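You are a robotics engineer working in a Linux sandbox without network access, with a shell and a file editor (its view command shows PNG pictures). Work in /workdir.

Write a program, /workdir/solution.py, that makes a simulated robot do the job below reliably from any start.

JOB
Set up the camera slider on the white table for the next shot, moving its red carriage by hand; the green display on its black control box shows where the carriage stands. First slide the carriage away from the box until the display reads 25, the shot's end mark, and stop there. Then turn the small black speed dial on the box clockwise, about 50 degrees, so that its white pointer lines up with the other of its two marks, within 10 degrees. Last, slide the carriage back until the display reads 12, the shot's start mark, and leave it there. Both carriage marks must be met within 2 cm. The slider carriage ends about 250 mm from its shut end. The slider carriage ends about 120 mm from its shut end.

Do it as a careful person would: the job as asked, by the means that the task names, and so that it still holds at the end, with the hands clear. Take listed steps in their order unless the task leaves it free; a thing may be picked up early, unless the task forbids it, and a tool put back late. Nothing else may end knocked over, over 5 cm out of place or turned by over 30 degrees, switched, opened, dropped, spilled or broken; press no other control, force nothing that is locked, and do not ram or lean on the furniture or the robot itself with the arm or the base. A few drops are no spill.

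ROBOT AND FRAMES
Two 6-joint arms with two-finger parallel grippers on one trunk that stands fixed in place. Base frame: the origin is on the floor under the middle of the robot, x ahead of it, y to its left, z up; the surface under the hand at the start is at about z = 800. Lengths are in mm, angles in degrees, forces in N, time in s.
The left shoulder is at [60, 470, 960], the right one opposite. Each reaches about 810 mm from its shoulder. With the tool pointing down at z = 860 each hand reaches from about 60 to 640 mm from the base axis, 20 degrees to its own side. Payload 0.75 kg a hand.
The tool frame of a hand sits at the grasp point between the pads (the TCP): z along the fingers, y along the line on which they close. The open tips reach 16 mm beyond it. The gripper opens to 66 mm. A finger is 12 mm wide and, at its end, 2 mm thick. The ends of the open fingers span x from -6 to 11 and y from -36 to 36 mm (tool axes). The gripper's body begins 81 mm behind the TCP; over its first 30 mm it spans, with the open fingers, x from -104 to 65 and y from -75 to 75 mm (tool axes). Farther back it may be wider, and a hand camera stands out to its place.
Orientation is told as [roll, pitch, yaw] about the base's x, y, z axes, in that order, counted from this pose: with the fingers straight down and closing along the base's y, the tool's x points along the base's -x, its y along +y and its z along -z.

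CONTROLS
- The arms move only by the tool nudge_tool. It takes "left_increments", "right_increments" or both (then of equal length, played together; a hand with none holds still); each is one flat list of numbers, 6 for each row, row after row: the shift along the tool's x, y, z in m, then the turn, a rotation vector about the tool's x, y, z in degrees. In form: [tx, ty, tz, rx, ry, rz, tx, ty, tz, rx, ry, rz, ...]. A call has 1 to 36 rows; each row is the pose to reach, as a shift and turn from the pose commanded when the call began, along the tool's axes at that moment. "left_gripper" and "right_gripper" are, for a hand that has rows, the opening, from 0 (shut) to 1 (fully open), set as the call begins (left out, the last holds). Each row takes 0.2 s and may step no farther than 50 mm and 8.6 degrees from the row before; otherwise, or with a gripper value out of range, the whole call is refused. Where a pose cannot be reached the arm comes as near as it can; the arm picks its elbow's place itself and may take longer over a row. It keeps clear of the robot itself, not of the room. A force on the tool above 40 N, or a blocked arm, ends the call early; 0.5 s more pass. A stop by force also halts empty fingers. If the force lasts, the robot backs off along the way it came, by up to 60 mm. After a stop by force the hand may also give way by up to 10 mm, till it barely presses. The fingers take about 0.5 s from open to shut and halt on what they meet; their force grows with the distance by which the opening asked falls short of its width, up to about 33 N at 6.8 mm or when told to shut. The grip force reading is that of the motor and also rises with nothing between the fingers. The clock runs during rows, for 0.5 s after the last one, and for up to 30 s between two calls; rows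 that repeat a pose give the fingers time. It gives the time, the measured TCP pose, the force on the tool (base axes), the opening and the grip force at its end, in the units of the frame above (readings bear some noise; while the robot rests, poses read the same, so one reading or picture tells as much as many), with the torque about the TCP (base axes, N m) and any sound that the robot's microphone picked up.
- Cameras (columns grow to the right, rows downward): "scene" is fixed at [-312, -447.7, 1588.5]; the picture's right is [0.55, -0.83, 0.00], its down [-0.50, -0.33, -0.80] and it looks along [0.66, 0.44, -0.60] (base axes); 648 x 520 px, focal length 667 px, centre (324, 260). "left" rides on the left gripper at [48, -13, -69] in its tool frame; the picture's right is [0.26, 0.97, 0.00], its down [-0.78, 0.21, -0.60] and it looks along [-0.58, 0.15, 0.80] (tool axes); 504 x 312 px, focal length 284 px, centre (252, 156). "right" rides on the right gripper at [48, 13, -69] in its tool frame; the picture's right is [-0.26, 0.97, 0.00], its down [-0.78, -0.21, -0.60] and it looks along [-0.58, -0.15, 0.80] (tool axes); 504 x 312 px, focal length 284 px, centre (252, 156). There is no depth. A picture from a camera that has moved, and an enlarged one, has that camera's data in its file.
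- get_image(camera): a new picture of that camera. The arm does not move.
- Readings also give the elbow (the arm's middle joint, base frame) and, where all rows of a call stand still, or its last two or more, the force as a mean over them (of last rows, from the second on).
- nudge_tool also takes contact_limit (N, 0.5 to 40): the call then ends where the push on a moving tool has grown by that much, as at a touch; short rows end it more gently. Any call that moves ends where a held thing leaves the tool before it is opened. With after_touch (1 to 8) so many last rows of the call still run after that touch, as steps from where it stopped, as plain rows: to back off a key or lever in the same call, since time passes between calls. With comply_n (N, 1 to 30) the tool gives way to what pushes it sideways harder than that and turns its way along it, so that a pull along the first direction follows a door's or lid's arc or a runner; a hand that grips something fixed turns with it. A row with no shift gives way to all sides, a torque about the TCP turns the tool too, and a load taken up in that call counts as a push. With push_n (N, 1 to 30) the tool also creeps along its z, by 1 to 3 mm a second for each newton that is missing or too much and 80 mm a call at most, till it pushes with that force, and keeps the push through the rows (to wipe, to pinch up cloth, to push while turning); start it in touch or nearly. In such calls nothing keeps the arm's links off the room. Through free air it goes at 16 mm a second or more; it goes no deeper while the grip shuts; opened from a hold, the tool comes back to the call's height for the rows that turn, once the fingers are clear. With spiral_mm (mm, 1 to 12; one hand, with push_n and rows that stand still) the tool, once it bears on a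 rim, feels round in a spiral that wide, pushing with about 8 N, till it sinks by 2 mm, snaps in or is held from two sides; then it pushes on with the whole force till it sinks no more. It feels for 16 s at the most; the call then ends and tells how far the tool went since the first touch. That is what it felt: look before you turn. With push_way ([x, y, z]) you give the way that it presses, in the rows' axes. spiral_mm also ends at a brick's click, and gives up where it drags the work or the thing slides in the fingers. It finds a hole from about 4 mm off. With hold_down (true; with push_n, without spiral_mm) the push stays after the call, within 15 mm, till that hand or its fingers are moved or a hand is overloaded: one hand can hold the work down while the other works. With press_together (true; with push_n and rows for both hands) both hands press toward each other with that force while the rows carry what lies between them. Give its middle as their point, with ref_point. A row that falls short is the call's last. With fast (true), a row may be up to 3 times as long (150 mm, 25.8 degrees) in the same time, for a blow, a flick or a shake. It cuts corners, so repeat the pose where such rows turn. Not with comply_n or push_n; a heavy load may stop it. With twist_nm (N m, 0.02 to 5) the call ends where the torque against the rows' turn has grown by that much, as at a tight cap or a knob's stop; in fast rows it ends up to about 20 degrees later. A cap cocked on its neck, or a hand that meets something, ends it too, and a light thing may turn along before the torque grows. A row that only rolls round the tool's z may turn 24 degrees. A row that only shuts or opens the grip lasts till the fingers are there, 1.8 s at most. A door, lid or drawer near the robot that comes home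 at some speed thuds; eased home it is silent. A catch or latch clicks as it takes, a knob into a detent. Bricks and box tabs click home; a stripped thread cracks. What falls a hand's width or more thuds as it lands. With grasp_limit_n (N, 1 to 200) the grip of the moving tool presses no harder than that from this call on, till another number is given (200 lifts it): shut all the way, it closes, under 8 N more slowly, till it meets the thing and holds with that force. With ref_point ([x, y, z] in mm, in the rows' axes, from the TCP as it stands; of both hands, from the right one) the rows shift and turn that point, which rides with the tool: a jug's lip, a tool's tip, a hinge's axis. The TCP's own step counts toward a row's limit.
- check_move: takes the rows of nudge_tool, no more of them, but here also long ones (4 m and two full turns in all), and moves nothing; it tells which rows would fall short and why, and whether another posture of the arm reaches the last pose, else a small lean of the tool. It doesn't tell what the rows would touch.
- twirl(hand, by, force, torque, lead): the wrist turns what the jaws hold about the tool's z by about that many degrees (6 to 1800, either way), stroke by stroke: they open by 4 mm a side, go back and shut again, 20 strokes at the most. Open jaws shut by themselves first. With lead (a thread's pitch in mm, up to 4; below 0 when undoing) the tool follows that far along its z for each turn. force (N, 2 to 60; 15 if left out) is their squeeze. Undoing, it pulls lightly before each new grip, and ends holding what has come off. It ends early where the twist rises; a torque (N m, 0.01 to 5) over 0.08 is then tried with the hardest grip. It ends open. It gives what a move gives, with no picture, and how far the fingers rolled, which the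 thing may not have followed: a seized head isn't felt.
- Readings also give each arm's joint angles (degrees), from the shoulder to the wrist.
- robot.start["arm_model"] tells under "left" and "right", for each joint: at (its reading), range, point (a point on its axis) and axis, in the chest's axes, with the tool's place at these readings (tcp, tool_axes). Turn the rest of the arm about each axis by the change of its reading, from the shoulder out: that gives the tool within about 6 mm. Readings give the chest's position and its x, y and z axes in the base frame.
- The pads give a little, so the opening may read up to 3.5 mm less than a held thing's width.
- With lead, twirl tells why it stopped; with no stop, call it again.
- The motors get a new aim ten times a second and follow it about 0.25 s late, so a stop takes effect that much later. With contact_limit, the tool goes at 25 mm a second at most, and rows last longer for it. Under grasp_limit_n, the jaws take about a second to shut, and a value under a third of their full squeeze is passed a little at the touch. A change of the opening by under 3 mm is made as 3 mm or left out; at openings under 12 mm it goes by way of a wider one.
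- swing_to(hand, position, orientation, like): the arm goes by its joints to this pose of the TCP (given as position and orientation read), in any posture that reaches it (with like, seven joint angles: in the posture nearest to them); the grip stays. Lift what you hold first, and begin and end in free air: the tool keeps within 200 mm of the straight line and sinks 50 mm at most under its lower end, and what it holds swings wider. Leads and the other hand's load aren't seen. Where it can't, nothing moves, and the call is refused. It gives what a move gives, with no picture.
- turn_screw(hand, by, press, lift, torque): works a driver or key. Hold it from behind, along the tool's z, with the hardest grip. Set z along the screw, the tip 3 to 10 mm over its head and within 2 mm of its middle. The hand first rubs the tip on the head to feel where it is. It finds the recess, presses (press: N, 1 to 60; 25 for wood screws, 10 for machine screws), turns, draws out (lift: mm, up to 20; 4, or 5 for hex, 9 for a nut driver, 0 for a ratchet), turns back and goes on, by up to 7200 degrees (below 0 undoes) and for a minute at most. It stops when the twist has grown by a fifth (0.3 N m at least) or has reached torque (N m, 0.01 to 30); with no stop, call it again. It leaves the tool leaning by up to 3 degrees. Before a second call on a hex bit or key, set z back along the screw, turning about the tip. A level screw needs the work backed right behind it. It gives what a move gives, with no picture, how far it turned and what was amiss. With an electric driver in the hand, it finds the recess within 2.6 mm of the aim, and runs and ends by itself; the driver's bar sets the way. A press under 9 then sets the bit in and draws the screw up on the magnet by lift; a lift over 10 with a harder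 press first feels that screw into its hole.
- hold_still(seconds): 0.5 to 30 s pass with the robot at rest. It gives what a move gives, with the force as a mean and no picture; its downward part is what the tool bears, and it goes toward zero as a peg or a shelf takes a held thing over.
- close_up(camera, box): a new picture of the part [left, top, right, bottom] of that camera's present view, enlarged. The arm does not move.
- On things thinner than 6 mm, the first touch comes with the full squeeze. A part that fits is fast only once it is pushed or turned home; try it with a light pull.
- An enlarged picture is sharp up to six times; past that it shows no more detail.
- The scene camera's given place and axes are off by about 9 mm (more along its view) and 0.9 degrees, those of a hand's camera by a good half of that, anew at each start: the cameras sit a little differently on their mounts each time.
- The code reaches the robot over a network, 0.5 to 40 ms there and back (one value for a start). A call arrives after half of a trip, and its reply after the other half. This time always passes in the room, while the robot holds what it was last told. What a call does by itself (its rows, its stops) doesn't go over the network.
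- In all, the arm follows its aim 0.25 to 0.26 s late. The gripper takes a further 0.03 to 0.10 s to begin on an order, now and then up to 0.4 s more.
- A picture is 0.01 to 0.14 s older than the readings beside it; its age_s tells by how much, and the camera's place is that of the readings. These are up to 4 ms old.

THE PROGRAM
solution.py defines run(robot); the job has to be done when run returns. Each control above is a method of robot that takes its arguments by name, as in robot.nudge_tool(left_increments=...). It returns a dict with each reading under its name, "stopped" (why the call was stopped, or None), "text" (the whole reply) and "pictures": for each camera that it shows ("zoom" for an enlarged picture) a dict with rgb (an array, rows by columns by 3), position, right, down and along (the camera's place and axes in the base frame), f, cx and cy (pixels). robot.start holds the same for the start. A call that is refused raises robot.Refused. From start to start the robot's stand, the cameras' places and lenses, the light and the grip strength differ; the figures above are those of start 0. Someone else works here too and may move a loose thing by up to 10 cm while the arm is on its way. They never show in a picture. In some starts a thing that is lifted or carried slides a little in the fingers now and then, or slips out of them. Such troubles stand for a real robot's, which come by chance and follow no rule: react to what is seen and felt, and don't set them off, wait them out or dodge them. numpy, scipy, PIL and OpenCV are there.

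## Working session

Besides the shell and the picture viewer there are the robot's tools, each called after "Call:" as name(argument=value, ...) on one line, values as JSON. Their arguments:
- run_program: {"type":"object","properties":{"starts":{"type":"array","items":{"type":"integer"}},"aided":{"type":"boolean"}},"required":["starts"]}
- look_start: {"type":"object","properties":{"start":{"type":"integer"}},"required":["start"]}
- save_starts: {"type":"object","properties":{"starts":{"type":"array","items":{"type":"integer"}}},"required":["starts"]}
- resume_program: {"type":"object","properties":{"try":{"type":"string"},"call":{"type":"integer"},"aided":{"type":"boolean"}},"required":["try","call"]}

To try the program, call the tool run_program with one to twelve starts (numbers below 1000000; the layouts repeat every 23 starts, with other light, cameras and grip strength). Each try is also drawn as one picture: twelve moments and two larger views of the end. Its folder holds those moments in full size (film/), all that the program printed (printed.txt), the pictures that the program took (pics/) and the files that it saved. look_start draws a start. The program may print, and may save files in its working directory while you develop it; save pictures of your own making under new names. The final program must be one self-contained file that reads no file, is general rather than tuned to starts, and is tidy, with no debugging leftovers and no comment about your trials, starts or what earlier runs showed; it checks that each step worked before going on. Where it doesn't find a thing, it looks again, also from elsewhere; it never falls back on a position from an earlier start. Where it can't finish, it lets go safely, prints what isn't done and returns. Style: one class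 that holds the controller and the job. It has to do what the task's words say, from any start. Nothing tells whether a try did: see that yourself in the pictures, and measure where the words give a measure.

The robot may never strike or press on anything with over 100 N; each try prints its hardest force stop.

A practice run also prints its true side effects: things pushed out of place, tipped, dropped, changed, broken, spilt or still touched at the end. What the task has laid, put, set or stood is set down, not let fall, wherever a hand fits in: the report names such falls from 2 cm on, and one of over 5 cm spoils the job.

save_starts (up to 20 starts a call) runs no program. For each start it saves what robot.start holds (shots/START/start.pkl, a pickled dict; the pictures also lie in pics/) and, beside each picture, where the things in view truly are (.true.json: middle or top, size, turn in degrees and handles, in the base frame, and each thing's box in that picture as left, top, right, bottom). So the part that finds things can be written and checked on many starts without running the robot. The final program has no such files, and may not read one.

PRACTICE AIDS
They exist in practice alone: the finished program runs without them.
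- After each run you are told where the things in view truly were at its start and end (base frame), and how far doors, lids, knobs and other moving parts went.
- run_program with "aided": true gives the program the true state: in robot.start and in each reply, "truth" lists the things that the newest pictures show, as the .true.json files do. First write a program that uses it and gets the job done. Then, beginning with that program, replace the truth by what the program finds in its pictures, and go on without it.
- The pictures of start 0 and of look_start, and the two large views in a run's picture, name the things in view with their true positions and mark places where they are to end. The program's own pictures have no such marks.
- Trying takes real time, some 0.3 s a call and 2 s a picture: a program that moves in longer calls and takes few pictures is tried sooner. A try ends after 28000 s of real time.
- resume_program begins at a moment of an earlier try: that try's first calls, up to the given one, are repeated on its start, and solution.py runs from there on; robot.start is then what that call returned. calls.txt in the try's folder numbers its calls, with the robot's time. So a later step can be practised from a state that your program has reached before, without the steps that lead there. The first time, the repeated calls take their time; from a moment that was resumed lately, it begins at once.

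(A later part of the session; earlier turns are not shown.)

Call:
run_program(starts=[1,2,3,4,34,15], aided=true)

```text
start 1: the program ran to its end; ended at 135 s after 116 calls; force stops 0; side effects: none; picture: runs/011_start1/film.png
truly, at the start (base frame, mm): slider carriage middle [329.0, -60.0, 870.0], slid to 40.0 (shut 0.0, open 600.0); camera slider speed dial middle [355.0, 95.0, 871.0], turned to 0.0 degrees (shut 0.0, open 50.0); camera slider stop key middle [280.0, 95.0, 867.0], slid to -0.0 (shut 0.0, open 3.0); camera slider far end key middle [280.0, 155.0, 867.0], slid to -0.0 (shut 0.0, open 3.0); camera slider start end key middle [280.0, 210.0, 867.0], slid to -0.0 (shut 0.0, open 3.0)
truly, at the end (base frame, mm): slider carriage middle [329.0, -141.0, 870.0], slid to 121.3 (shut 0.0, open 600.0); camera slider speed dial middle [355.0, 95.0, 871.0], turned to 50.0 degrees (shut 0.0, open 50.0); camera slider start end key middle [280.0, 210.0, 867.0], slid to -0.0 (shut 0.0, open 3.0); camera slider far end key middle [280.0, 155.0, 867.0], slid to -0.0 (shut 0.0, open 3.0); camera slider stop key middle [280.0, 95.0, 867.0], slid to -0.0 (shut 0.0, open 3.0)
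truly, parts that move: slider carriage slides from 0 (shut) to 600 (open) mm: 40 at the start, 40 to 254.7 on the way, 121.3 at the end; camera slider speed dial turns from 0 (shut) to 50 (open) degrees: 0 at the start, 0 to 50 on the way, 50 at the end; camera slider stop key slides from 0 (shut) to 3 (open) mm: -0 at the start, -0 to -0 on the way, -0 at the end; camera slider far end key slides from 0 (shut) to 3 (open) mm: -0 at the start, -0 to -0 on the way, -0 at the end; camera slider start end key slides from 0 (shut) to 3 (open) mm: -0 at the start, -0 to -0 on the way, -0 at the end
enexpr><descend<lower_beside<push 
  t118.3 r [ -47.9 -433.7  -14.5] [14.8 -7.4 -0.3] lag[-0.8 -0.7 -2.8] F8 Mz-0.11 el141 w0.0 g25.7 [254.7, 50.0] step<advance<lower_beside<push_with_righ 
  t119.2 r [ -49.5 -430.3  -14.7] [14.8 -7.3  0.3] lag[ 2.7  0.8 -0.1] F9 Mz0.16 el141 w0.0 g26.3 [254.7, 50.0] step<advance<lower_beside<push_with_righ 
  t120.1 r [ -46.  -425.4  -11.7] [15.2 -7.8 -0.3] lag[ 2.6  0.7 -0.4] F10 Mz0.03 el140 w0.0 g25.9 [254.7, 50.0] step<advance<lower_beside<push_with_righ 
  t121.1 r [ -45.8 -421.6  -11.4] [14.8 -8.1  0.2] lag[ 2.5  0.3 -1. ] F13 Mz0.0 el140 w0.0 g26.2 [254.7, 50.0] step<advance<lower_beside<push_with_righ 
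  t122.0 r [ -45.7 -418.9  -11.2] [14.9 -8.3  0.2] lag[ 2.2  0.6 -1.9] F9 Mz0.13 el140 w0.0 g25.2 [254.7, 50.0] step<advance<lower_beside<push_with_righ 
NUMBER 25 254.7
  t123.5 r [ -45.  -396.9  -11.8] [14.9 -8.   0. ] lag[ 1.1  3.6 -2. ] F17 Mz-0.02 el138 w0.0 g25.5 [232.8, 50.0] step<advance<push_with_right<slide_to 
  t125.0 r [ -44.8 -371.   -12. ] [14.5 -8.1 -0.5] lag[-0.1  5.6 -2.1] F15 Mz0.07 el136 w0.0 g25.5 [206.0, 50.0] step<advance<push_with_right<slide_to 
  t126.5 r [ -44.5 -343.9  -12.3] [15.2 -8.3  0.1] lag[-1.6  5.6 -1.7] F15 Mz0.08 el133 w0.0 g25.7 [179.1, 50.0] step<advance<push_with_right<slide_to 
NUMBER 18 179.1
  t128.1 r [ -44.4 -320.6  -12. ] [14.9 -7.9 -0.1] lag[-3.2  6.3 -1.7] F16 Mz-0.09 el130 w0.0 g25.5 [155.4, 50.0] step<advance<push_with_right<slide_to 
  t129.6 r [ -44.9 -296.3  -12.1] [14.9 -8.  -0.2] lag[-4.3  6.6 -1.6] F15 Mz-0.06 el126 w0.0 g26.0 [130.9, 50.0] step<advance<push_with_right<slide_to 
NUMBER 13 130.9
  t130.5 r [ -45.6 -292.8  -11.8] [14.9 -8.  -0.2] lag[-4.8  7.1 -1.7] F16 Mz-0.07 el126 w0.0 g25.6 [127.5, 50.0] step<advance<push_with_right<slide_to 
NUMBER 13 127.5
  t131.5 r [ -45.9 -288.6  -11.9] [14.8 -8.1  0.1] lag[-4.9  6.9 -1.9] F15 Mz-0.14 el125 w0.0 g26.1 [123.2, 50.0] step<advance<push_with_right<slide_to 
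NUMBER 12 123.2
  t132.4 r [ -45.6 -287.2  -11.8] [14.9 -8.   0.1] lag[-5.4  8.  -2. ] F17 Mz0.12 el125 w0.0 g25.2 [122.0, 50.0] step<advance<push_with_right<slide_to 
  t133.9 r [ -54.2 -299.2   17.2] [14.3 -6.2  0.7] lag[3.4 2.2 8.9] F11 Mz-0.1 el124 w0.0 g26.3 [121.3, 50.0] step<lift_from_carriage<push_with_right< 
  t135.4 r [ -45.8 -308.9  130.2] [ 3.9 -6.7  1.7] lag[0.2 1.7 7.9] F11 Mz0.02 el106 w0.0 g25.5 [121.3, 50.0] lift_from_carriage<push_with_right<slide 
NUMBER 12 121.3
Done: the dial is at its other mark and the display reads 12.
FMAX 30.3

start 2: the program ran to its end; ended at 112 s after 102 calls; force stops 0; side effects: none; picture: runs/011_start2/film.png
truly, at the start (base frame, mm): slider carriage middle [329.0, -110.0, 870.0], slid to 40.0 (shut 0.0, open 600.0); camera slider speed dial middle [355.0, 45.0, 871.0], turned to 0.0 degrees (shut 0.0, open 50.0); camera slider stop key middle [280.0, 45.0, 867.0], slid to -0.0 (shut 0.0, open 3.0); camera slider far end key middle [280.0, 105.0, 867.0], slid to -0.0 (shut 0.0, open 3.0); camera slider start end key middle [280.0, 160.0, 867.0], slid to -0.0 (shut 0.0, open 3.0)
truly, at the end (base frame, mm): slider carriage middle [329.0, -191.0, 870.0], slid to 121.3 (shut 0.0, open 600.0); camera slider speed dial middle [355.0, 45.0, 871.0], turned to 50.0 degrees (shut 0.0, open 50.0); camera slider start end key middle [280.0, 160.0, 867.0], slid to -0.0 (shut 0.0, open 3.0); camera slider far end key middle [280.0, 105.0, 867.0], slid to -0.0 (shut 0.0, open 3.0); camera slider stop key middle [280.0, 45.0, 867.0], slid to -0.0 (shut 0.0, open 3.0)
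truly, parts that move: slider carriage slides from 0 (shut) to 600 (open) mm: 40 at the start, 40 to 254.4 on the way, 121.3 at the end; camera slider speed dial turns from 0 (shut) to 50 (open) degrees: 0 at the start, 0 to 50 on the way, 50 at the end; camera slider stop key slides from 0 (shut) to 3 (open) mm: -0 at the start, -0 to -0 on the way, -0 at the end; camera slider far end key slides from 0 (shut) to 3 (open) mm: -0 at the start, -0 to -0 on the way, -0 at the end; camera slider start end key slides from 0 (shut) to 3 (open) mm: -0 at the start, -0 to -0 on the way, -0 at the end
 50.0] step<advance<lower_beside<push_with_righ 
  t94.7 r [ -49.4 -425.9  -14.5] [15.1 -7.3 -0.1] lag[ 4.8 -0.6  4.6] F7 Mz0.04 el144 w0.0 g25.4 [254.4, 50.0] step<advance<lower_beside<push_with_righ 
  t95.7 r [ -46.8 -422.6  -13.3] [14.9 -7.9  0.2] lag[5.6 0.3 5.8] F7 Mz0.2 el143 w0.0 g26.0 [254.4, 50.0] step<advance<lower_beside<push_with_righ 
  t96.6 r [ -46.3 -419.4  -12.3] [14.7 -7.9  0.2] lag[5.9 1.3 6.1] F11 Mz-0.02 el143 w0.0 g26.0 [254.4, 50.0] step<advance<lower_beside<push_with_righ 
NUMBER 25 254.4
  t98.1 r [ -45.2 -396.9   -8.7] [14.7 -8.6  0. ] lag[5.1 3.8 2.8] F14 Mz0.16 el142 w0.0 g25.3 [232.4, 50.0] step<advance<push_with_right<slide_to 
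  t99.7 r [ -44.  -368.4   -8.4] [15.  -8.6 -0.1] lag[ 3.2  2.8 -0.8] F18 Mz0.13 el140 w0.0 g25.8 [204.0, 50.0] step<advance<push_with_right<slide_to 
  t100.6 r [ -43.1 -366.5  -10. ] [15.4 -8.7 -0.3] lag[ 0.2 -0.1 -2.8] F10 Mz0.1 el140 w0.0 g25.4 [201.9, 50.0] step<settle<advance<push_with_right<slid 
  t101.9 r [ -43.4 -348.   -10.9] [15.1 -8.3 -0.5] lag[-2.4  3.5 -4. ] F14 Mz0.04 el139 w0.0 g25.9 [183.2, 50.0] step<advance<push_with_right<slide_to 
NUMBER 18 183.2
  t103.5 r [ -45.7 -324.5  -11.8] [15. -8.  0.] lag[-2.7  4.  -4.2] F14 Mz0.01 el136 w0.0 g25.6 [159.8, 50.0] step<advance<push_with_right<slide_to 
  t105.0 r [ -45.4 -299.4  -11.8] [15. -8.  0.] lag[-3.3  3.4 -4.4] F15 Mz0.05 el134 w0.0 g26.3 [134.6, 50.0] step<advance<push_with_right<slide_to 
NUMBER 13 134.6
  t106.0 r [ -45.4 -295.7  -11.9] [15. -8.  0.] lag[-3.9  3.7 -4.6] F15 Mz0.06 el133 w0.0 g25.4 [130.9, 50.0] step<advance<push_with_right<slide_to 
NUMBER 13 130.9
  t106.9 r [ -45.4 -292.   -12. ] [14.7 -8.2  0. ] lag[-4.5  4.  -4.6] F13 Mz-0.02 el133 w0.0 g25.8 [126.9, 50.0] step<advance<push_with_right<slide_to 
NUMBER 13 126.9
  t107.9 r [ -45.4 -288.6  -12.2] [14.7 -8.  -0.1] lag[-5.2  4.6 -4.4] F14 Mz-0.09 el132 w0.0 g25.6 [123.5, 50.0] step<advance<push_with_right<slide_to 
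NUMBER 12 123.5
  t108.8 r [ -46.5 -286.4  -12.3] [15.2 -7.7 -0.1] lag[-4.7  4.9 -4. ] F11 Mz0.1 el132 w0.0 g26.2 [121.5, 50.0] step<advance<push_with_right<slide_to 
  t110.3 r [ -55.2 -300.6   15. ] [14.5 -5.7  0.3] lag[4.1 1.2 8.6] F12 Mz-0.15 el132 w0.0 g25.9 [121.3, 50.0] step<lift_from_carriage<push_with_right< 
  t111.9 r [ -47.5 -309.1  127.7] [ 4.7 -6.4  1.1] lag[1.  2.6 9.9] F9 Mz0.02 el113 w0.0 g26.1 [121.3, 50.0] lift_from_carriage<push_with_right<slide 
NUMBER 12 121.3
Done: the dial is at its other mark and the display reads 12.
FMAX 27.3

start 3: the program ran to its end; ended at 110 s after 97 calls; force stops 0; side effects: none; picture: runs/011_start3/film.png
truly, at the start (base frame, mm): slider carriage middle [329.0, -160.0, 870.0], slid to 40.0 (shut 0.0, open 600.0); camera slider speed dial middle [355.0, -5.0, 871.0], turned to 0.0 degrees (shut 0.0, open 50.0); camera slider stop key middle [280.0, -5.0, 867.0], slid to -0.0 (shut 0.0, open 3.0); camera slider start end key middle [280.0, 110.0, 867.0], slid to -0.0 (shut 0.0, open 3.0)
truly, at the end (base frame, mm): slider carriage middle [329.0, -239.0, 870.0], slid to 119.2 (shut 0.0, open 600.0); camera slider speed dial middle [355.0, -5.0, 871.0], turned to 50.0 degrees (shut 0.0, open 50.0); camera slider start end key middle [280.0, 110.0, 867.0], slid to -0.0 (shut 0.0, open 3.0); camera slider far end key middle [280.0, 55.0, 867.0], slid to -0.0 (shut 0.0, open 3.0); camera slider stop key middle [280.0, -5.0, 867.0], slid to -0.0 (shut 0.0, open 3.0); product turntable speed dial middle [465.0, -685.0, 861.0], turned to 0.0 degrees (shut 0.0, open 100.0)
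truly, parts that move: slider carriage slides from 0 (shut) to 600 (open) mm: 40 at the start, 40 to 248.7 on the way, 119.2 at the end; camera slider speed dial turns from 0 (shut) to 50 (open) degrees: 0 at the start, 0 to 50 on the way, 50 at the end; camera slider stop key slides from 0 (shut) to 3 (open) mm: -0 at the start, -0 to -0 on the way, -0 at the end; camera slider start end key slides from 0 (shut) to 3 (open) mm: -0 at the start, -0 to -0 on the way, -0 at the end; camera slider far end key slides from 0 (shut) to 3 (open) mm: -0 at the start, -0 to -0 on the way, -0 at the end; product turntable speed dial turns from 0 (shut) to 100 (open) degrees: 0 at the start, 0 to 0 on the way, 0 at the end
 step<advance<lower_beside<push_with_righ 
  t92.3 r [ -47.3 -428.   -13.5] [14.9 -7.6 -0.4] lag[-0.1 -1.3 -1.8] F3 Mz-0.08 el146 w0.0 g25.0 [248.7, 50.0] step<advance<lower_beside<push_with_righ 
  t93.2 r [ -47.7 -424.3  -13.8] [14.7 -7.5  0.1] lag[ 1.6 -1.6 -0.1] F2 Mz0.01 el146 w0.0 g25.4 [248.7, 50.0] step<advance<lower_beside<push_with_righ 
  t94.2 r [ -47.7 -422.1  -13.5] [15.  -7.5  0. ] lag[ 3.3 -0.6  1.4] F5 Mz-0.03 el146 w0.0 g24.9 [248.7, 50.0] step<advance<lower_beside<push_with_righ 
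  t95.1 r [ -47.2 -416.2  -13.3] [15.2 -7.6  0. ] lag[ 4.5 -2.1  2.6] F4 Mz0.08 el146 w0.0 g25.4 [248.7, 50.0] step<advance<lower_beside<push_with_righ 
NUMBER 25 248.7
  t96.7 r [ -45.9 -395.5  -13.1] [14.5 -8.4  0.7] lag[4.5 2.1 3.7] F8 Mz0.16 el146 w0.0 g24.0 [234.8, 50.0] step<advance<push_with_right<slide_to 
  t98.2 r [ -46.9 -368.9   -9.8] [14.7 -8.1 -0.3] lag[5.4 4.7 1.5] F13 Mz0.27 el144 w0.0 g24.9 [208.9, 50.0] step<advance<push_with_right<slide_to 
  t99.8 r [ -45.6 -340.3  -10. ] [15.2 -8.4  0.3] lag[ 5.1  3.8 -0.5] F17 Mz0.2 el143 w0.0 g24.9 [182.2, 50.0] step<advance<push_with_right<slide_to 
NUMBER 18 182.2
  t101.3 r [ -44.1 -316.   -11.3] [15.  -8.  -0.4] lag[ 3.1  3.5 -1.2] F16 Mz0.1 el141 w0.0 g24.9 [158.2, 50.0] step<advance<push_with_right<slide_to 
  t102.7 r [ -43.9 -293.6  -12. ] [14.8 -8.4 -0.5] lag[ 1.   4.8 -1.2] F15 Mz0.09 el139 w0.0 g24.8 [136.9, 50.0] step<advance<push_with_right<slide_to 
NUMBER 14 136.9
  t103.8 r [ -44.9 -285.6  -12.3] [15.1 -7.9 -0. ] lag[-0.1  4.9 -1. ] F14 Mz-0.02 el138 w0.0 g24.7 [129.4, 50.0] step<advance<push_with_right<slide_to 
NUMBER 13 129.4
  t104.8 r [ -45.8 -281.   -11.6] [15.1 -7.9  0.1] lag[-0.2  4.3 -1.4] F14 Mz0.06 el138 w0.0 g24.9 [125.1, 50.0] step<advance<push_with_right<slide_to 
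NUMBER 13 125.1
  t105.8 r [ -46.1 -276.6  -11.5] [14.8 -8.1 -0.1] lag[-0.1  3.9 -1.9] F15 Mz0.07 el137 w0.0 g24.7 [120.4, 50.0] step<advance<push_with_right<slide_to 
NUMBER 12 120.4
  t106.8 r [ -46.4 -275.6  -11.5] [14.8 -8.  -0. ] lag[ 0.3  5.4 -2.5] F14 Mz0.2 el137 w0.0 g24.9 [119.3, 50.0] step<advance<push_with_right<slide_to 
  t108.3 r [ -51.3 -288.4   20.2] [14.4 -6.6  0.6] lag[5.2 0.1 5.8] F10 Mz0.02 el135 w0.0 g25.3 [119.2, 50.0] step<lift_from_carriage<push_with_right< 
  t109.8 r [ -48.2 -296.9  131.9] [ 4.1 -6.7  1.6] lag[1.8 1.2 6.6] F9 Mz0.07 el117 w0.0 g25.1 [119.2, 50.0] lift_from_carriage<push_with_right<slide 
NUMBER 12 119.2
Done: the dial is at its other mark and the display reads 12.
FMAX 30.5

start 4: the program ran to its end; ended at 137 s after 116 calls; force stops 0; side effects: none; picture: runs/011_start4/film.png
truly, at the start (base frame, mm): slider carriage middle [329.0, -60.0, 870.0], slid to 40.0 (shut 0.0, open 600.0); camera slider speed dial middle [355.0, 95.0, 871.0], turned to 0.0 degrees (shut 0.0, open 50.0); camera slider stop key middle [280.0, 95.0, 867.0], slid to -0.0 (shut 0.0, open 3.0); camera slider far end key middle [280.0, 155.0, 867.0], slid to -0.0 (shut 0.0, open 3.0); camera slider start end key middle [280.0, 210.0, 867.0], slid to -0.0 (shut 0.0, open 3.0)
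truly, at the end (base frame, mm): slider carriage middle [329.0, -141.0, 870.0], slid to 121.3 (shut 0.0, open 600.0); camera slider speed dial middle [355.0, 95.0, 871.0], turned to 50.0 degrees (shut 0.0, open 50.0); camera slider start end key middle [280.0, 210.0, 867.0], slid to -0.0 (shut 0.0, open 3.0); camera slider far end key middle [280.0, 155.0, 867.0], slid to -0.0 (shut 0.0, open 3.0); camera slider stop key middle [280.0, 95.0, 867.0], slid to -0.0 (shut 0.0, open 3.0)
truly, parts that move: slider carriage slides from 0 (shut) to 600 (open) mm: 40 at the start, 40 to 253.2 on the way, 121.3 at the end; camera slider speed dial turns from 0 (shut) to 50 (open) degrees: 0 at the start, 0 to 50 on the way, 50 at the end; camera slider stop key slides from 0 (shut) to 3 (open) mm: -0 at the start, -0 to -0 on the way, -0 at the end; camera slider far end key slides from 0 (shut) to 3 (open) mm: -0 at the start, -0 to -0 on the way, -0 at the end; camera slider start end key slides from 0 (shut) to 3 (open) mm: -0 at the start, -0 to -0 on the way, -0 at the end
 g17.5 [253.2, 50.0] step<<genexpr><descend<lower_beside<push 
  t119.8 r [ -45.  -435.7  -10.7] [14.9 -7.9 -0.3] lag[-2.8 -1.3 -6.5] F9 Mz0.12 el140 w0.0 g18.1 [253.2, 50.0] step<<genexpr><descend<lower_beside<push 
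  t120.7 r [ -46.3 -432.3  -13.3] [14.8 -8.   0.4] lag[-2.5 -1.3 -5.1] F8 Mz0.18 el140 w0.0 g17.7 [253.2, 50.0] step<advance<lower_beside<push_with_righ 
  t121.6 r [ -47.7 -428.9  -13.5] [15.  -7.7  0.2] lag[-0.9 -1.3 -3.6] F6 Mz0.17 el140 w0.0 g17.9 [253.2, 50.0] step<advance<lower_beside<push_with_righ 
  t122.5 r [ -48.8 -427.   -13.6] [15.  -7.6  0.2] lag[ 2.   0.2 -2.1] F10 Mz0.0 el140 w0.0 g18.2 [253.2, 50.0] step<advance<lower_beside<push_with_righ 
  t123.4 r [ -46.3 -422.3  -12.2] [15.1 -8.  -0.4] lag[ 2.3  0.5 -1.9] F12 Mz0.04 el140 w0.0 g17.8 [253.2, 50.0] step<advance<lower_beside<push_with_righ 
  t124.3 r [ -46.2 -418.8  -12.4] [14.8 -8.   0.2] lag[ 2.6  0.7 -1.5] F14 Mz-0.05 el139 w0.0 g17.6 [253.2, 50.0] step<advance<lower_beside<push_with_righ 
NUMBER 25 253.2
  t125.8 r [ -46.4 -397.5  -12.6] [14.5 -8.   0.2] lag[ 3.   4.3 -0.8] F16 Mz0.22 el138 w0.0 g18.0 [231.1, 50.0] step<advance<push_with_right<slide_to 
  t127.4 r [ -46.8 -370.6  -12.7] [14.7 -7.9  0.1] lag[ 3.8  6.1 -0.1] F18 Mz0.01 el135 w0.0 g17.4 [203.5, 50.0] step<advance<push_with_right<slide_to 
  t128.9 r [ -47.  -343.6  -13. ] [15.1 -7.7  0.2] lag[4.8 6.  0.9] F19 Mz0.26 el132 w0.0 g17.4 [176.0, 50.0] step<advance<push_with_right<slide_to 
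NUMBER 18 176.0
  t130.4 r [ -45.8 -320.6  -12.7] [14.6 -7.9 -0.2] lag[4.7 7.  1.6] F21 Mz0.07 el129 w0.0 g18.0 [152.3, 50.0] step<advance<push_with_right<slide_to 
  t131.9 r [ -45.3 -295.3  -12.6] [14.8 -8.2  0.3] lag[4.  6.6 2.2] F22 Mz-0.04 el126 w0.0 g17.7 [126.6, 50.0] step<advance<push_with_right<slide_to 
NUMBER 13 126.6
  t132.8 r [ -45.6 -292.   -12.4] [14.9 -8.1  0.2] lag[3.5 7.3 2.6] F21 Mz0.11 el125 w0.0 g18.3 [123.3, 50.0] step<advance<push_with_right<slide_to 
NUMBER 12 123.3
  t133.8 r [ -45.4 -290.1  -12.7] [15. -8. -0.] lag[2.9 8.  3.3] F20 Mz0.11 el125 w0.0 g18.0 [121.4, 50.0] step<advance<push_with_right<slide_to 
  t135.3 r [ -47.6 -302.8   20.4] [15.  -7.3 -0.3] lag[ 5.1  2.6 10.2] F12 Mz-0.11 el124 w0.0 g17.8 [121.3, 50.0] step<lift_from_carriage<push_with_right< 
  t136.8 r [ -45.8 -310.8  126.5] [ 4.3 -6.5  1. ] lag[ 0.4  0.7 10.8] F11 Mz0.02 el106 w0.0 g17.8 [121.3, 50.0] lift_from_carriage<push_with_right<slide 
NUMBER 12 121.3
Done: the dial is at its other mark and the display reads 12.
FMAX 27.6

start 34: the program ran to its end; ended at 136 s after 131 calls; force stops 0; side effects: none; picture: runs/011_start34/film.png
truly, at the start (base frame, mm): slider carriage middle [329.0, -110.0, 870.0], slid to 40.0 (shut 0.0, open 600.0); camera slider speed dial middle [355.0, 45.0, 871.0], turned to 0.0 degrees (shut 0.0, open 50.0); camera slider stop key middle [280.0, 45.0, 867.0], slid to -0.0 (shut 0.0, open 3.0); camera slider start end key middle [280.0, 160.0, 867.0], slid to -0.0 (shut 0.0, open 3.0); camera slider far end key middle [280.0, 105.0, 867.0], slid to -0.0 (shut 0.0, open 3.0)
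truly, at the end (base frame, mm): slider carriage middle [329.0, -189.0, 870.0], slid to 119.2 (shut 0.0, open 600.0); camera slider speed dial middle [355.0, 45.0, 871.0], turned to 50.0 degrees (shut 0.0, open 50.0); camera slider start end key middle [280.0, 160.0, 867.0], slid to -0.0 (shut 0.0, open 3.0); camera slider far end key middle [280.0, 105.0, 867.0], slid to -0.0 (shut 0.0, open 3.0); camera slider stop key middle [280.0, 45.0, 867.0], slid to -0.0 (shut 0.0, open 3.0)
truly, parts that move: slider carriage slides from 0 (shut) to 600 (open) mm: 40 at the start, 40 to 256 on the way, 119.2 at the end; camera slider speed dial turns from 0 (shut) to 50 (open) degrees: 0 at the start, 0 to 50 on the way, 50 at the end; camera slider stop key slides from 0 (shut) to 3 (open) mm: -0 at the start, -0 to -0 on the way, -0 at the end; camera slider start end key slides from 0 (shut) to 3 (open) mm: -0 at the start, -0 to -0 on the way, -0 at the end; camera slider far end key slides from 0 (shut) to 3 (open) mm: -0 at the start, -0 to -0 on the way, -0 at the end
ower_beside<push_with_righ 
  t119.3 r [ -47.8 -429.3  -13.3] [15.1 -7.6  0.2] lag[-0.3 -1.3 -4.1] F5 Mz0.1 el142 w0.0 g17.7 [252.2, 50.0] step<advance<lower_beside<push_with_righ 
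  t120.2 r [ -48.1 -427.1  -13.7] [14.8 -7.6  0.2] lag[ 1.8  0.1 -2.3] F2 Mz0.06 el142 w0.0 g17.8 [252.2, 50.0] step<advance<lower_beside<push_with_righ 
  t121.2 r [ -48.3 -422.5  -13.4] [14.9 -7.6 -0.1] lag[ 4.   0.3 -0.9] F6 Mz0.19 el142 w0.0 g18.3 [252.2, 50.0] step<advance<lower_beside<push_with_righ 
  t122.1 r [ -46.3 -419.7  -12.4] [15.1 -8.1 -0.3] lag[ 4.3  1.1 -0.5] F8 Mz0.13 el142 w0.0 g17.6 [252.2, 50.0] step<advance<lower_beside<push_with_righ 
NUMBER 25 252.2
  t123.6 r [ -44.9 -398.1  -10.4] [14.4 -8.3  0.4] lag[ 3.1  4.4 -2.1] F15 Mz0.09 el141 w0.0 g17.9 [235.5, 50.0] step<advance<push_with_right<slide_to 
  t125.1 r [ -44.7 -369.7  -10.6] [15.  -8.2 -0.1] lag[ 1.8  4.3 -3.4] F14 Mz0.15 el139 w0.0 g17.6 [206.7, 50.0] step<advance<push_with_right<slide_to 
  t126.6 r [ -44.5 -345.4  -11. ] [15.1 -8.4 -0.4] lag[ 0.2  5.  -4.4] F14 Mz0.03 el137 w0.0 g18.3 [181.9, 50.0] step<advance<push_with_right<slide_to 
NUMBER 18 181.9
  t128.2 r [ -45.7 -321.2  -11.8] [15.1 -8.1  0. ] lag[-0.   4.8 -4.6] F16 Mz0.03 el135 w0.0 g17.7 [157.4, 50.0] step<advance<push_with_right<slide_to 
  t129.5 r [ -44.7 -298.8  -12.2] [15.  -7.9  0. ] lag[-1.4  6.1 -4.3] F15 Mz-0.04 el132 w0.0 g18.1 [134.2, 50.0] step<advance<push_with_right<slide_to 
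NUMBER 13 134.2
  t130.4 r [ -45.6 -295.2  -11.8] [15. -8.  0.] lag[-1.8  6.5 -4.5] F14 Mz-0.04 el132 w0.0 g18.0 [130.8, 50.0] step<advance<push_with_right<slide_to 
NUMBER 13 130.8
  t131.3 r [ -45.4 -291.1  -12. ] [15.  -8.  -0.1] lag[-2.5  6.4 -4.4] F13 Mz-0.05 el132 w0.0 g18.3 [126.7, 50.0] step<advance<push_with_right<slide_to 
NUMBER 13 126.7
  t132.3 r [ -45.1 -286.6  -11.9] [14.4 -8.3  0. ] lag[-3.4  5.9 -4.6] F15 Mz-0.09 el131 w0.0 g17.4 [121.5, 50.0] step<advance<push_with_right<slide_to 
NUMBER 12 121.5
  t133.2 r [ -46.1 -284.   -11.7] [15.  -8.1  0.2] lag[-3.3  5.8 -4.8] F11 Mz0.09 el131 w0.0 g18.2 [119.4, 50.0] step<advance<push_with_right<slide_to 
  t134.7 r [ -54.  -298.3   19.7] [14.7 -6.5  0.3] lag[4.7 2.3 3.7] F11 Mz-0.11 el130 w0.0 g18.2 [119.2, 50.0] step<lift_from_carriage<push_with_right< 
  t136.2 r [ -48.2 -306.   135.9] [ 4.2 -6.9  1.9] lag[2.  2.1 2.4] F9 Mz0.03 el111 w0.0 g17.8 [119.2, 50.0] lift_from_carriage<push_with_right<slide 
NUMBER 12 119.2
Done: the dial is at its other mark and the display reads 12.
FMAX 27.4

start 15: the program ran to its end; ended at 135 s after 115 calls; force stops 0; side effects: none; picture: runs/011_start15/film.png
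truly, at the start (base frame, mm): slider carriage middle [329.0, -60.0, 870.0], slid to 40.0 (shut 0.0, open 600.0); camera slider speed dial middle [355.0, 95.0, 871.0], turned to 0.0 degrees (shut 0.0, open 50.0); camera slider stop key middle [280.0, 95.0, 867.0], slid to -0.0 (shut 0.0, open 3.0); camera slider far end key middle [280.0, 155.0, 867.0], slid to -0.0 (shut 0.0, open 3.0); camera slider start end key middle [280.0, 210.0, 867.0], slid to -0.0 (shut 0.0, open 3.0)
truly, at the end (base frame, mm): slider carriage middle [329.0, -141.0, 870.0], slid to 121.1 (shut 0.0, open 600.0); camera slider speed dial middle [355.0, 95.0, 871.0], turned to 50.0 degrees (shut 0.0, open 50.0); camera slider start end key middle [280.0, 210.0, 867.0], slid to -0.0 (shut 0.0, open 3.0); camera slider far end key middle [280.0, 155.0, 867.0], slid to -0.0 (shut 0.0, open 3.0); camera slider stop key middle [280.0, 95.0, 867.0], slid to -0.0 (shut 0.0, open 3.0); product turntable speed dial middle [465.0, -585.0, 861.0], turned to 0.0 degrees (shut 0.0, open 100.0)
truly, parts that move: slider carriage slides from 0 (shut) to 600 (open) mm: 40 at the start, 40 to 254.2 on the way, 121.1 at the end; camera slider speed dial turns from 0 (shut) to 50 (open) degrees: 0 at the start, 0 to 50 on the way, 50 at the end; camera slider stop key slides from 0 (shut) to 3 (open) mm: -0 at the start, -0 to -0 on the way, -0 at the end; camera slider far end key slides from 0 (shut) to 3 (open) mm: -0 at the start, -0 to -0 on the way, -0 at the end; camera slider start end key slides from 0 (shut) to 3 (open) mm: -0 at the start, -0 to -0 on the way, -0 at the end; product turntable speed dial turns from 0 (shut) to 100 (open) degrees: 0 at the start, 0 to 0 on the way, 0 at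 the end
expr><descend<lower_beside<push 
  t117.7 r [ -48.1 -433.4  -13.7] [15.2 -7.7 -0. ] lag[ 0.3 -2.  -2.6] F7 Mz0.06 el142 w0.0 g16.6 [254.2, 50.0] step<advance<lower_beside<push_with_righ 
  t118.6 r [ -48.6 -430.1  -14.5] [14.8 -7.4 -0.2] lag[ 2.9 -0.4 -0.2] F11 Mz-0.04 el141 w0.0 g17.2 [254.2, 50.0] step<advance<lower_beside<push_with_righ 
  t119.5 r [ -46.1 -425.1  -12.4] [14.9 -7.9  0.1] lag[ 3.  -0.4  0.2] F9 Mz0.16 el140 w0.0 g17.2 [254.2, 50.0] step<advance<lower_beside<push_with_righ 
  t120.4 r [ -45.4 -420.9  -11.2] [15.  -8.1  0.4] lag[ 2.4 -1.2 -0.6] F12 Mz0.06 el140 w0.0 g17.4 [254.2, 50.0] step<advance<lower_beside<push_with_righ 
  t121.3 r [ -45.4 -418.9  -10.8] [15.1 -8.  -0.1] lag[ 1.8 -0.6 -1.9] F11 Mz-0.05 el140 w0.0 g17.2 [254.2, 50.0] step<advance<lower_beside<push_with_righ 
NUMBER 25 254.2
  t122.9 r [ -45.5 -396.5  -12.2] [14.8 -7.9 -0.3] lag[ 1.3  1.9 -1.7] F15 Mz0.1 el138 w0.0 g16.5 [232.9, 50.0] step<advance<push_with_right<slide_to 
  t124.4 r [ -44.7 -370.5  -12.1] [14.7 -8.1 -0.1] lag[ 0.   3.5 -1.6] F15 Mz0.09 el136 w0.0 g16.9 [206.6, 50.0] step<advance<push_with_right<slide_to 
  t125.9 r [ -44.7 -344.7  -12.1] [14.9 -8.1  0.3] lag[-1.3  4.2 -1.5] F15 Mz-0.02 el133 w0.0 g16.7 [181.0, 50.0] step<advance<push_with_right<slide_to 
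NUMBER 18 181.0
  t127.4 r [ -45.2 -322.1  -11.8] [15.1 -8.3 -0.2] lag[-2.1  5.6 -1.7] F13 Mz-0.01 el130 w0.0 g17.0 [158.3, 50.0] step<advance<push_with_right<slide_to 
  t128.9 r [ -44.5 -297.   -11.7] [14.9 -8.1 -0. ] lag[-3.6  6.  -2. ] F16 Mz-0.06 el127 w0.0 g16.9 [133.1, 50.0] step<advance<push_with_right<slide_to 
NUMBER 13 133.1
  t129.9 r [ -45.5 -293.2  -11.4] [15.  -8.2 -0. ] lag[-4.1  6.1 -2.6] F15 Mz-0.05 el126 w0.0 g16.8 [129.0, 50.0] step<advance<push_with_right<slide_to 
NUMBER 13 129.0
  t130.8 r [ -45.3 -288.9  -11.4] [15.2 -8.   0.2] lag[-4.9  5.9 -3.3] F15 Mz0.08 el126 w0.0 g17.3 [124.9, 50.0] step<advance<push_with_right<slide_to 
NUMBER 12 124.9
  t131.7 r [ -46.  -285.7  -11.5] [15.2 -8.  -0.4] lag[-4.9  5.1 -3.8] F15 Mz-0.01 el125 w0.0 g17.2 [121.7, 50.0] step<advance<push_with_right<slide_to 
  t133.2 r [ -54.7 -299.6   14.8] [14.2 -6.3  0.2] lag[3.9 1.3 9.9] F12 Mz-0.07 el125 w0.0 g16.7 [121.1, 50.0] step<lift_from_carriage<push_with_right< 
  t134.8 r [ -47.3 -306.9  130.8] [ 4.4 -7.1  1.3] lag[1.3 1.2 7.8] F9 Mz0.05 el106 w0.0 g16.9 [121.1, 50.0] lift_from_carriage<push_with_right<slide 
NUMBER 12 121.1
Done: the dial is at its other mark and the display reads 12.
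FMAX 27.4
```

```bash
cd /workdir; for n in 1 2 4 34 15; do echo "== $n"; grep -n "lift_from_carriage<push_with_right" runs/011_start$n/printed.txt | head -1 | cut -d: -f1 | xargs -I{} awk -v e={} 'NR>e-8 && NR<=e+1' runs/011_start$n/printed.txt | cut -c1-125; done; python dev/t8.py runs/011_start*
```

```text
== 1
  t66.5 r [ -44.5 -301.   -10.8] [-14.7 -22.3  -0.2] lag[ 3.4 -6.9  2. ] F19 Mz-0.31 el116 w0.0 g26.0 [240.7, 0.0] step<advan
NUMBER 24 240.7
  t67.4 r [ -44.5 -304.2  -11. ] [-14.9 -22.2  -0.2] lag[ 2.  -7.8  1. ] F19 Mz-0.15 el116 w0.0 g25.6 [243.7, 0.0] step<advan
NUMBER 24 243.7
  t68.3 r [ -44.6 -308.7  -10.8] [-15.1 -22.2   0.1] lag[ 0.5 -7.3 -0.2] F18 Mz-0.34 el117 w0.0 g25.4 [248.5, 0.0] step<advan
NUMBER 25 248.5
  t69.3 r [ -44.6 -311.5  -10.8] [-15.1 -22.3   0.3] lag[-0.9 -7.  -1.4] F19 Mz-0.27 el118 w0.0 g25.6 [251.4, 0.0] step<advan
  t70.8 r [ -46.1 -304.9   18.4] [-17.  -21.    0.1] lag[0.4 4.4 9.4] F10 Mz0.19 el113 w0.0 g25.3 [254.7, 0.0] step<lift_from
  t72.3 r [ -46.  -292.5  129.2] [ -5.8 -21.6  -2.9] lag[ 1.4  1.  10.1] F9 Mz0.15 el105 w0.0 g25.4 [254.7, 0.0] lift_from_ca
== 2
  t40.3 r [ -44.  -300.7   -9.5] [-14.7 -22.6   0.4] lag[ 0.6 -6.3  0.6] F18 Mz-0.27 el125 w0.0 g25.6 [239.6, 0.0] step<advan
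NUMBER 24 239.6
  t41.2 r [ -43.8 -303.1   -9.4] [-14.7 -22.6   0.1] lag[-1.6 -8.  -1.9] F16 Mz0.14 el126 w0.0 g25.5 [242.0, 0.0] step<advanc
NUMBER 24 242.0
  t42.2 r [ -44.6 -306.9  -11. ] [-15.  -22.3   0. ] lag[-3.  -8.2 -2.9] F16 Mz0.0 el126 w0.0 g25.6 [245.9, 0.0] step<advance
NUMBER 25 245.9
  t43.1 r [ -46.3 -311.9  -13.6] [-15.3 -21.7   0.1] lag[-2.8 -5.7 -1.2] F16 Mz-0.11 el127 w0.0 g25.8 [251.3, 0.0] step<advan
  t44.6 r [ -51.3 -304.    16.9] [-16.9 -20.4  -0.1] lag[2.2 4.4 8.2] F11 Mz0.23 el122 w0.0 g25.3 [254.4, 0.0] step<lift_from
  t46.2 r [ -48.9 -292.3  127.5] [ -5.8 -20.6  -3.2] lag[2.6 0.5 8.9] F8 Mz0.02 el113 w0.0 g26.1 [254.4, 0.0] lift_from_carri
== 4
  t68.4 r [ -45.6 -304.   -10. ] [-15.  -22.5   0.1] lag[ 1.4 -7.4  1.7] F20 Mz-0.07 el116 w0.0 g18.9 [239.7, 0.0] step<advan
NUMBER 24 239.7
  t69.3 r [ -45.7 -307.8  -10.2] [-14.7 -22.1  -0.5] lag[ 1.1 -7.7 -0.1] F19 Mz-0.21 el116 w0.0 g19.1 [243.5, 0.0] step<advan
NUMBER 24 243.5
  t70.2 r [ -45.5 -311.   -10.3] [-14.5 -22.1  -0.1] lag[ 0.6 -8.4 -1.8] F19 Mz-0.18 el117 w0.0 g18.4 [246.9, 0.0] step<advan
NUMBER 25 246.9
  t71.2 r [ -45.3 -312.9  -10.9] [-14.8 -22.3   0.1] lag[-0.1 -9.  -2.9] F18 Mz-0.17 el118 w0.0 g19.5 [248.8, 0.0] step<advan
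  t72.7 r [ -46.1 -310.1   17.1] [-17.3 -21.2   0.1] lag[0.9 6.2 9.1] F10 Mz0.16 el113 w0.0 g18.8 [253.2, 0.0] step<lift_from
  t74.2 r [ -47.4 -294.1  127. ] [ -5.6 -21.4  -3.4] lag[ 2.   1.2 12.2] F9 Mz0.05 el105 w0.0 g18.8 [253.2, 0.0] lift_from_ca
== 34
  t43.1 r [ -43.8 -299.5   -9.7] [-15.  -22.4   0.4] lag[-0.7 -6.3 -1.3] F18 Mz-0.33 el123 w0.0 g17.4 [240.6, 0.0] step<advan
NUMBER 24 240.6
  t44.0 r [ -43.9 -303.5  -10.9] [-15.2 -22.1   0.1] lag[-2.8 -6.4 -2.4] F18 Mz-0.21 el124 w0.0 g17.1 [244.9, 0.0] step<advan
NUMBER 24 244.9
  t45.0 r [ -45.  -308.4  -12.3] [-15.  -22.1   0. ] lag[-3.8 -5.5 -2.1] F18 Mz-0.16 el125 w0.0 g17.7 [249.8, 0.0] step<advan
NUMBER 25 249.8
  t45.9 r [ -44.9 -311.3  -12. ] [-14.9 -22.1  -0.1] lag[-4.9 -5.1 -2.1] F20 Mz-0.3 el125 w0.0 g17.5 [252.6, 0.0] step<advanc
  t47.4 r [ -50.7 -303.5   19.3] [-16.6 -20.8   0.1] lag[0.7 5.2 6.6] F10 Mz0.19 el121 w0.0 g17.7 [256.0, 0.0] step<lift_from
  t48.9 r [ -47.3 -292.7  131. ] [ -5.4 -21.5  -3.6] lag[2.4 1.4 7. ] F10 Mz0.13 el112 w0.0 g17.6 [256.0, 0.0] lift_from_carr
== 15
  t65.5 r [ -44.7 -299.    -9.8] [-14.7 -22.3  -0.2] lag[ 4.8 -8.8  3.4] F16 Mz-0.25 el115 w0.0 g19.1 [239.4, 0.0] step<advan
NUMBER 24 239.4
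  t66.5 r [ -43.5 -303.7  -10.6] [-15.2 -22.2   0.1] lag[ 2.3 -8.2  2.1] F18 Mz-0.27 el115 w0.0 g18.6 [244.0, 0.0] step<advan
NUMBER 24 244.0
  t67.4 r [ -43.8 -308.2  -10.6] [-15.1 -22.3   0.2] lag[ 0.1 -7.7  0.7] F19 Mz-0.31 el116 w0.0 g18.3 [248.7, 0.0] step<advan
NUMBER 25 248.7
  t68.3 r [ -43.8 -311.5  -10.4] [-15.  -22.2  -0.1] lag[-2.2 -6.9 -0.9] F19 Mz-0.16 el117 w0.0 g18.5 [252.0, 0.0] step<advan
  t69.8 r [ -47.2 -304.1   19.1] [-16.6 -21.1  -0.3] lag[1.  3.7 9.5] F10 Mz0.25 el112 w0.0 g18.9 [254.2, 0.0] step<lift_from
  t71.4 r [ -44.9 -292.8  130.3] [ -5.5 -21.4  -3.3] lag[1.1 1.3 9.3] F9 Mz0.12 el104 w0.0 g18.8 [254.2, 0.0] lift_from_carri
runs/011_start1 18 min score 0.919 (9) min margin 0.143 (16) other hyp 0.522
runs/011_start15 18 min score 0.910 (9) min margin 0.153 (18) other hyp 0.511
runs/011_start2 19 min score 0.931 (18) min margin 0.164 (18) other hyp 0.456
runs/011_start3 18 min score 0.921 (5) min margin 0.168 (18) other hyp 0.464
runs/011_start34 26 min score 0.924 (26) min margin 0.143 (26) other hyp 0.464
runs/011_start4 17 min score 0.920 (9) min margin 0.151 (16) other hyp 0.523
```

```bash
cd /workdir; for n in 3 34; do echo "== $n"; grep -E "turn_dial|POINTER|EXTRA" runs/011_start$n/printed.txt | cut -c1-125; done; echo; awk '/push_with_left/' runs/011_start4/printed.txt | cut -c1-125; grep -h -E "SIGHT.*False|NOT DONE|NUMBER None|POINTER None" runs/011_*/printed.txt
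```

```text
== 3
POINTER 25.040987291811298 0.0
  t53.5 l [-0.9  0.6 52.3] [-0.5 -0.5 87.9] lag[ 0.8 -0.6  2.7] F28 Mz0.02 el46 w66.1 g0.0 [248.7, 0.0] turn_dial<set_dial 
  t54.7 l [ 1.5 -0.5 44.3] [-0.4 -0.3 88.4] lag[-0.7 -0.1 -1.5] F8 Mz0.02 el48 w66.1 g0.0 [248.7, 0.0] step<<genexpr><descend
  t56.0 l [ 0.3  1.5 18.5] [ 0.2 -0.3 87.9] lag[-1.  -1.5  5. ] F11 Mz-0.02 el52 w66.1 g0.0 [248.7, 0.0] step<<genexpr><desce
  t57.0 l [ 0.4  1.5 18.3] [ 0.2 -0.3 87.9] lag[-1.4 -3.   2.7] F8 Mz0.0 el53 w66.1 g0.1 [248.7, 0.0] step<<genexpr><descend<
  t58.1 l [ 1.5 -0.4 12.2] [-0.2  0.4 88. ] lag[-2.9 -2.6  0.5] F7 Mz-0.01 el54 w66.1 g0.0 [248.7, 0.0] step<<genexpr><descen
  t62.1 l [ 0.7 -0.7  9.4] [-0.1  0.5 87.9] lag[-2.1 -2.3  3.3] F4 Mz0.01 el54 w21.6 g15.5 [248.7, -0.0] set_grip<turn_dial<s
  t65.0 l [-2.   0.5  9.3] [-0.   0.5 37.7] lag[ 0.6 -3.5  3.4] F30 Mz0.2 el53 w21.6 g15.8 [248.7, 50.0] turn_dial<set_dial 
     EXTRA ['heard: click']
  t67.5 l [-0.1 -1.6 10.3] [-0.4  0.4 36.9] lag[-1.3 -1.4  2.4] F17 Mz-0.01 el52 w65.8 g0.0 [248.7, 50.0] set_grip<turn_dial<
  t69.3 l [-0.8  0.7 47.3] [ 0.7  0.3 36.7] lag[-0.4 -2.1 15.1] F16 Mz-0.02 el46 w65.8 g0.1 [248.7, 50.0] step<turn_dial<set_
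POINTER -25.021988982250583 50.0
== 34
POINTER 25.19748719411949 0.0
  t81.6 l [ 0.3  3.3 53.2] [-0.4 -0.6 88.1] lag[-0.2 -3.3  1.8] F26 Mz-0.01 el66 w65.9 g0.1 [252.2, 0.0] turn_dial<set_dial 
  t83.0 l [ 1.2 -2.7 45.4] [-0.6  0.1 87.9] lag[-1.4 -0.6 -3.6] F6 Mz0.0 el66 w65.9 g0.1 [252.2, 0.0] step<<genexpr><descend<
  t84.3 l [-0.2 -0.4 24.4] [ 0.3  0.1 87.9] lag[-1.2 -0.2 -2.9] F8 Mz-0.01 el69 w65.9 g0.1 [252.2, 0.0] step<<genexpr><descen
  t85.4 l [ 0.8  0.5 15.6] [-0.   0.1 87.9] lag[-2.  -0.7 -2.5] F8 Mz0.05 el70 w65.9 g0.0 [252.2, 0.0] step<<genexpr><descend
  t86.3 l [0.6 0.6 9. ] [ 0.2 -0.2 88.3] lag[-2.5 -1.3 -1.6] F5 Mz-0.03 el70 w65.9 g0.1 [252.2, 0.0] step<<genexpr><descend<t
  t89.6 l [-0.4  0.9  8.6] [ 0.3 -0.2 88.2] lag[-1.6 -1.6 -1.2] F8 Mz-0.03 el70 w21.8 g18.3 [252.2, 0.0] set_grip<turn_dial<s
  t92.5 l [-1.6  1.3  8.7] [ 0.2 -0.  38.2] lag[-0.3 -2.  -1.2] F24 Mz0.33 el70 w21.8 g18.3 [252.2, 50.0] turn_dial<set_dial 
     EXTRA ['heard: click']
  t95.0 l [-1.9  2.1  5.6] [ 0.7 -0.  37.1] lag[-0.1 -2.7  1.9] F5 Mz0.05 el70 w65.9 g0.0 [252.2, 50.0] set_grip<turn_dial<se
  t96.8 l [-0.9  0.9 43.3] [ 2.3 -0.1 37. ] lag[ 0.9 -3.6 18.6] F12 Mz0.0 el63 w65.9 g0.0 [252.2, 50.0] step<turn_dial<set_di
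POINTER -25.24367283376024 50.0

  t9.7 l [-32.8 122.7 148. ] [-1.8  0.1 -7.4] lag[ 2.7 -3.2 -2.5] F14 Mz-0.05 el96 w66.1 g0.1 [40.0, 0.0] visit<look<push_wit
  t13.0 l [-50.4   0.2 126.4] [-0.8 15.6 87.7] lag[ 0.4 -0.2 -6.4] F5 Mz-0.04 el93 w66.1 g0.1 [40.0, 0.0] visit<look<push_wit
  t16.4 l [-46.2 -76.4 105.6] [ -4.2 -21.5  -3.6] lag[ 0.2 -3.1 -2.6] F18 Mz0.06 el75 w0.0 g18.7 [40.0, 0.0] lower_beside<pus
  t22.9 l [-47.2 -84.7 -15.5] [-14.6 -21.6  -0.2] lag[-0.8 -1.9 -3.9] F16 Mz-0.16 el94 w0.0 g19.0 [40.0, 0.0] step<advance<lo
  t24.7 l [-45.3 -91.4 -11.5] [-15.3 -22.    0.3] lag[-0.9 -2.  -3.8] F16 Mz-0.17 el93 w0.0 g18.4 [40.0, 0.0] step<advance<lo
  t25.6 l [-45.8 -95.  -12.1] [-15.2 -22.    0.2] lag[-1.1 -1.6 -3.7] F16 Mz-0.16 el92 w0.0 g18.9 [40.0, 0.0] step<advance<lo
  t26.5 l [-46.  -98.  -12.3] [-14.8 -21.9  -0.2] lag[-1.1 -1.7 -3.4] F18 Mz-0.18 el91 w0.0 g18.3 [40.0, 0.0] step<advance<lo
  t27.4 l [ -45.8 -101.3  -11.3] [-14.8 -21.9  -0.2] lag[-1.3 -1.8 -4.2] F12 Mz-0.06 el90 w0.0 g18.7 [40.0, 0.0] step<advance
  t28.7 l [ -45.7 -116.7  -11.5] [-15.1 -22.1   0.2] lag[-1.7 -3.7 -4.7] F23 Mz-0.24 el86 w0.0 g19.0 [55.3, 0.0] step<advance
  t30.1 l [ -45.4 -135.9  -10.9] [-15.2 -22.2   0.1] lag[-2.3 -3.8 -5.8] F23 Mz-0.22 el80 w0.0 g18.8 [74.3, 0.0] step<advance
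  t31.4 l [ -45.  -154.4  -11.2] [-15.3 -22.3   0.1] lag[-3.2 -2.7 -6.6] F25 Mz-0.21 el74 w0.0 g18.3 [92.9, 0.0] step<advance
  t32.9 l [ -48.3 -139.     7.9] [-13.6 -21.5  -0.6] lag[ 0.1 -0.2 14.2] F21 Mz-0.11 el77 w0.0 g18.7 [92.9, 0.0] step<lift_fr
  t34.4 l [ -45.5 -131.8  141.7] [ -4.8 -22.1  -3.6] lag[ 0.4 -2.6 -2.9] F28 Mz-0.07 el49 w0.0 g19.1 [92.9, 0.0] lift_from_ca
```

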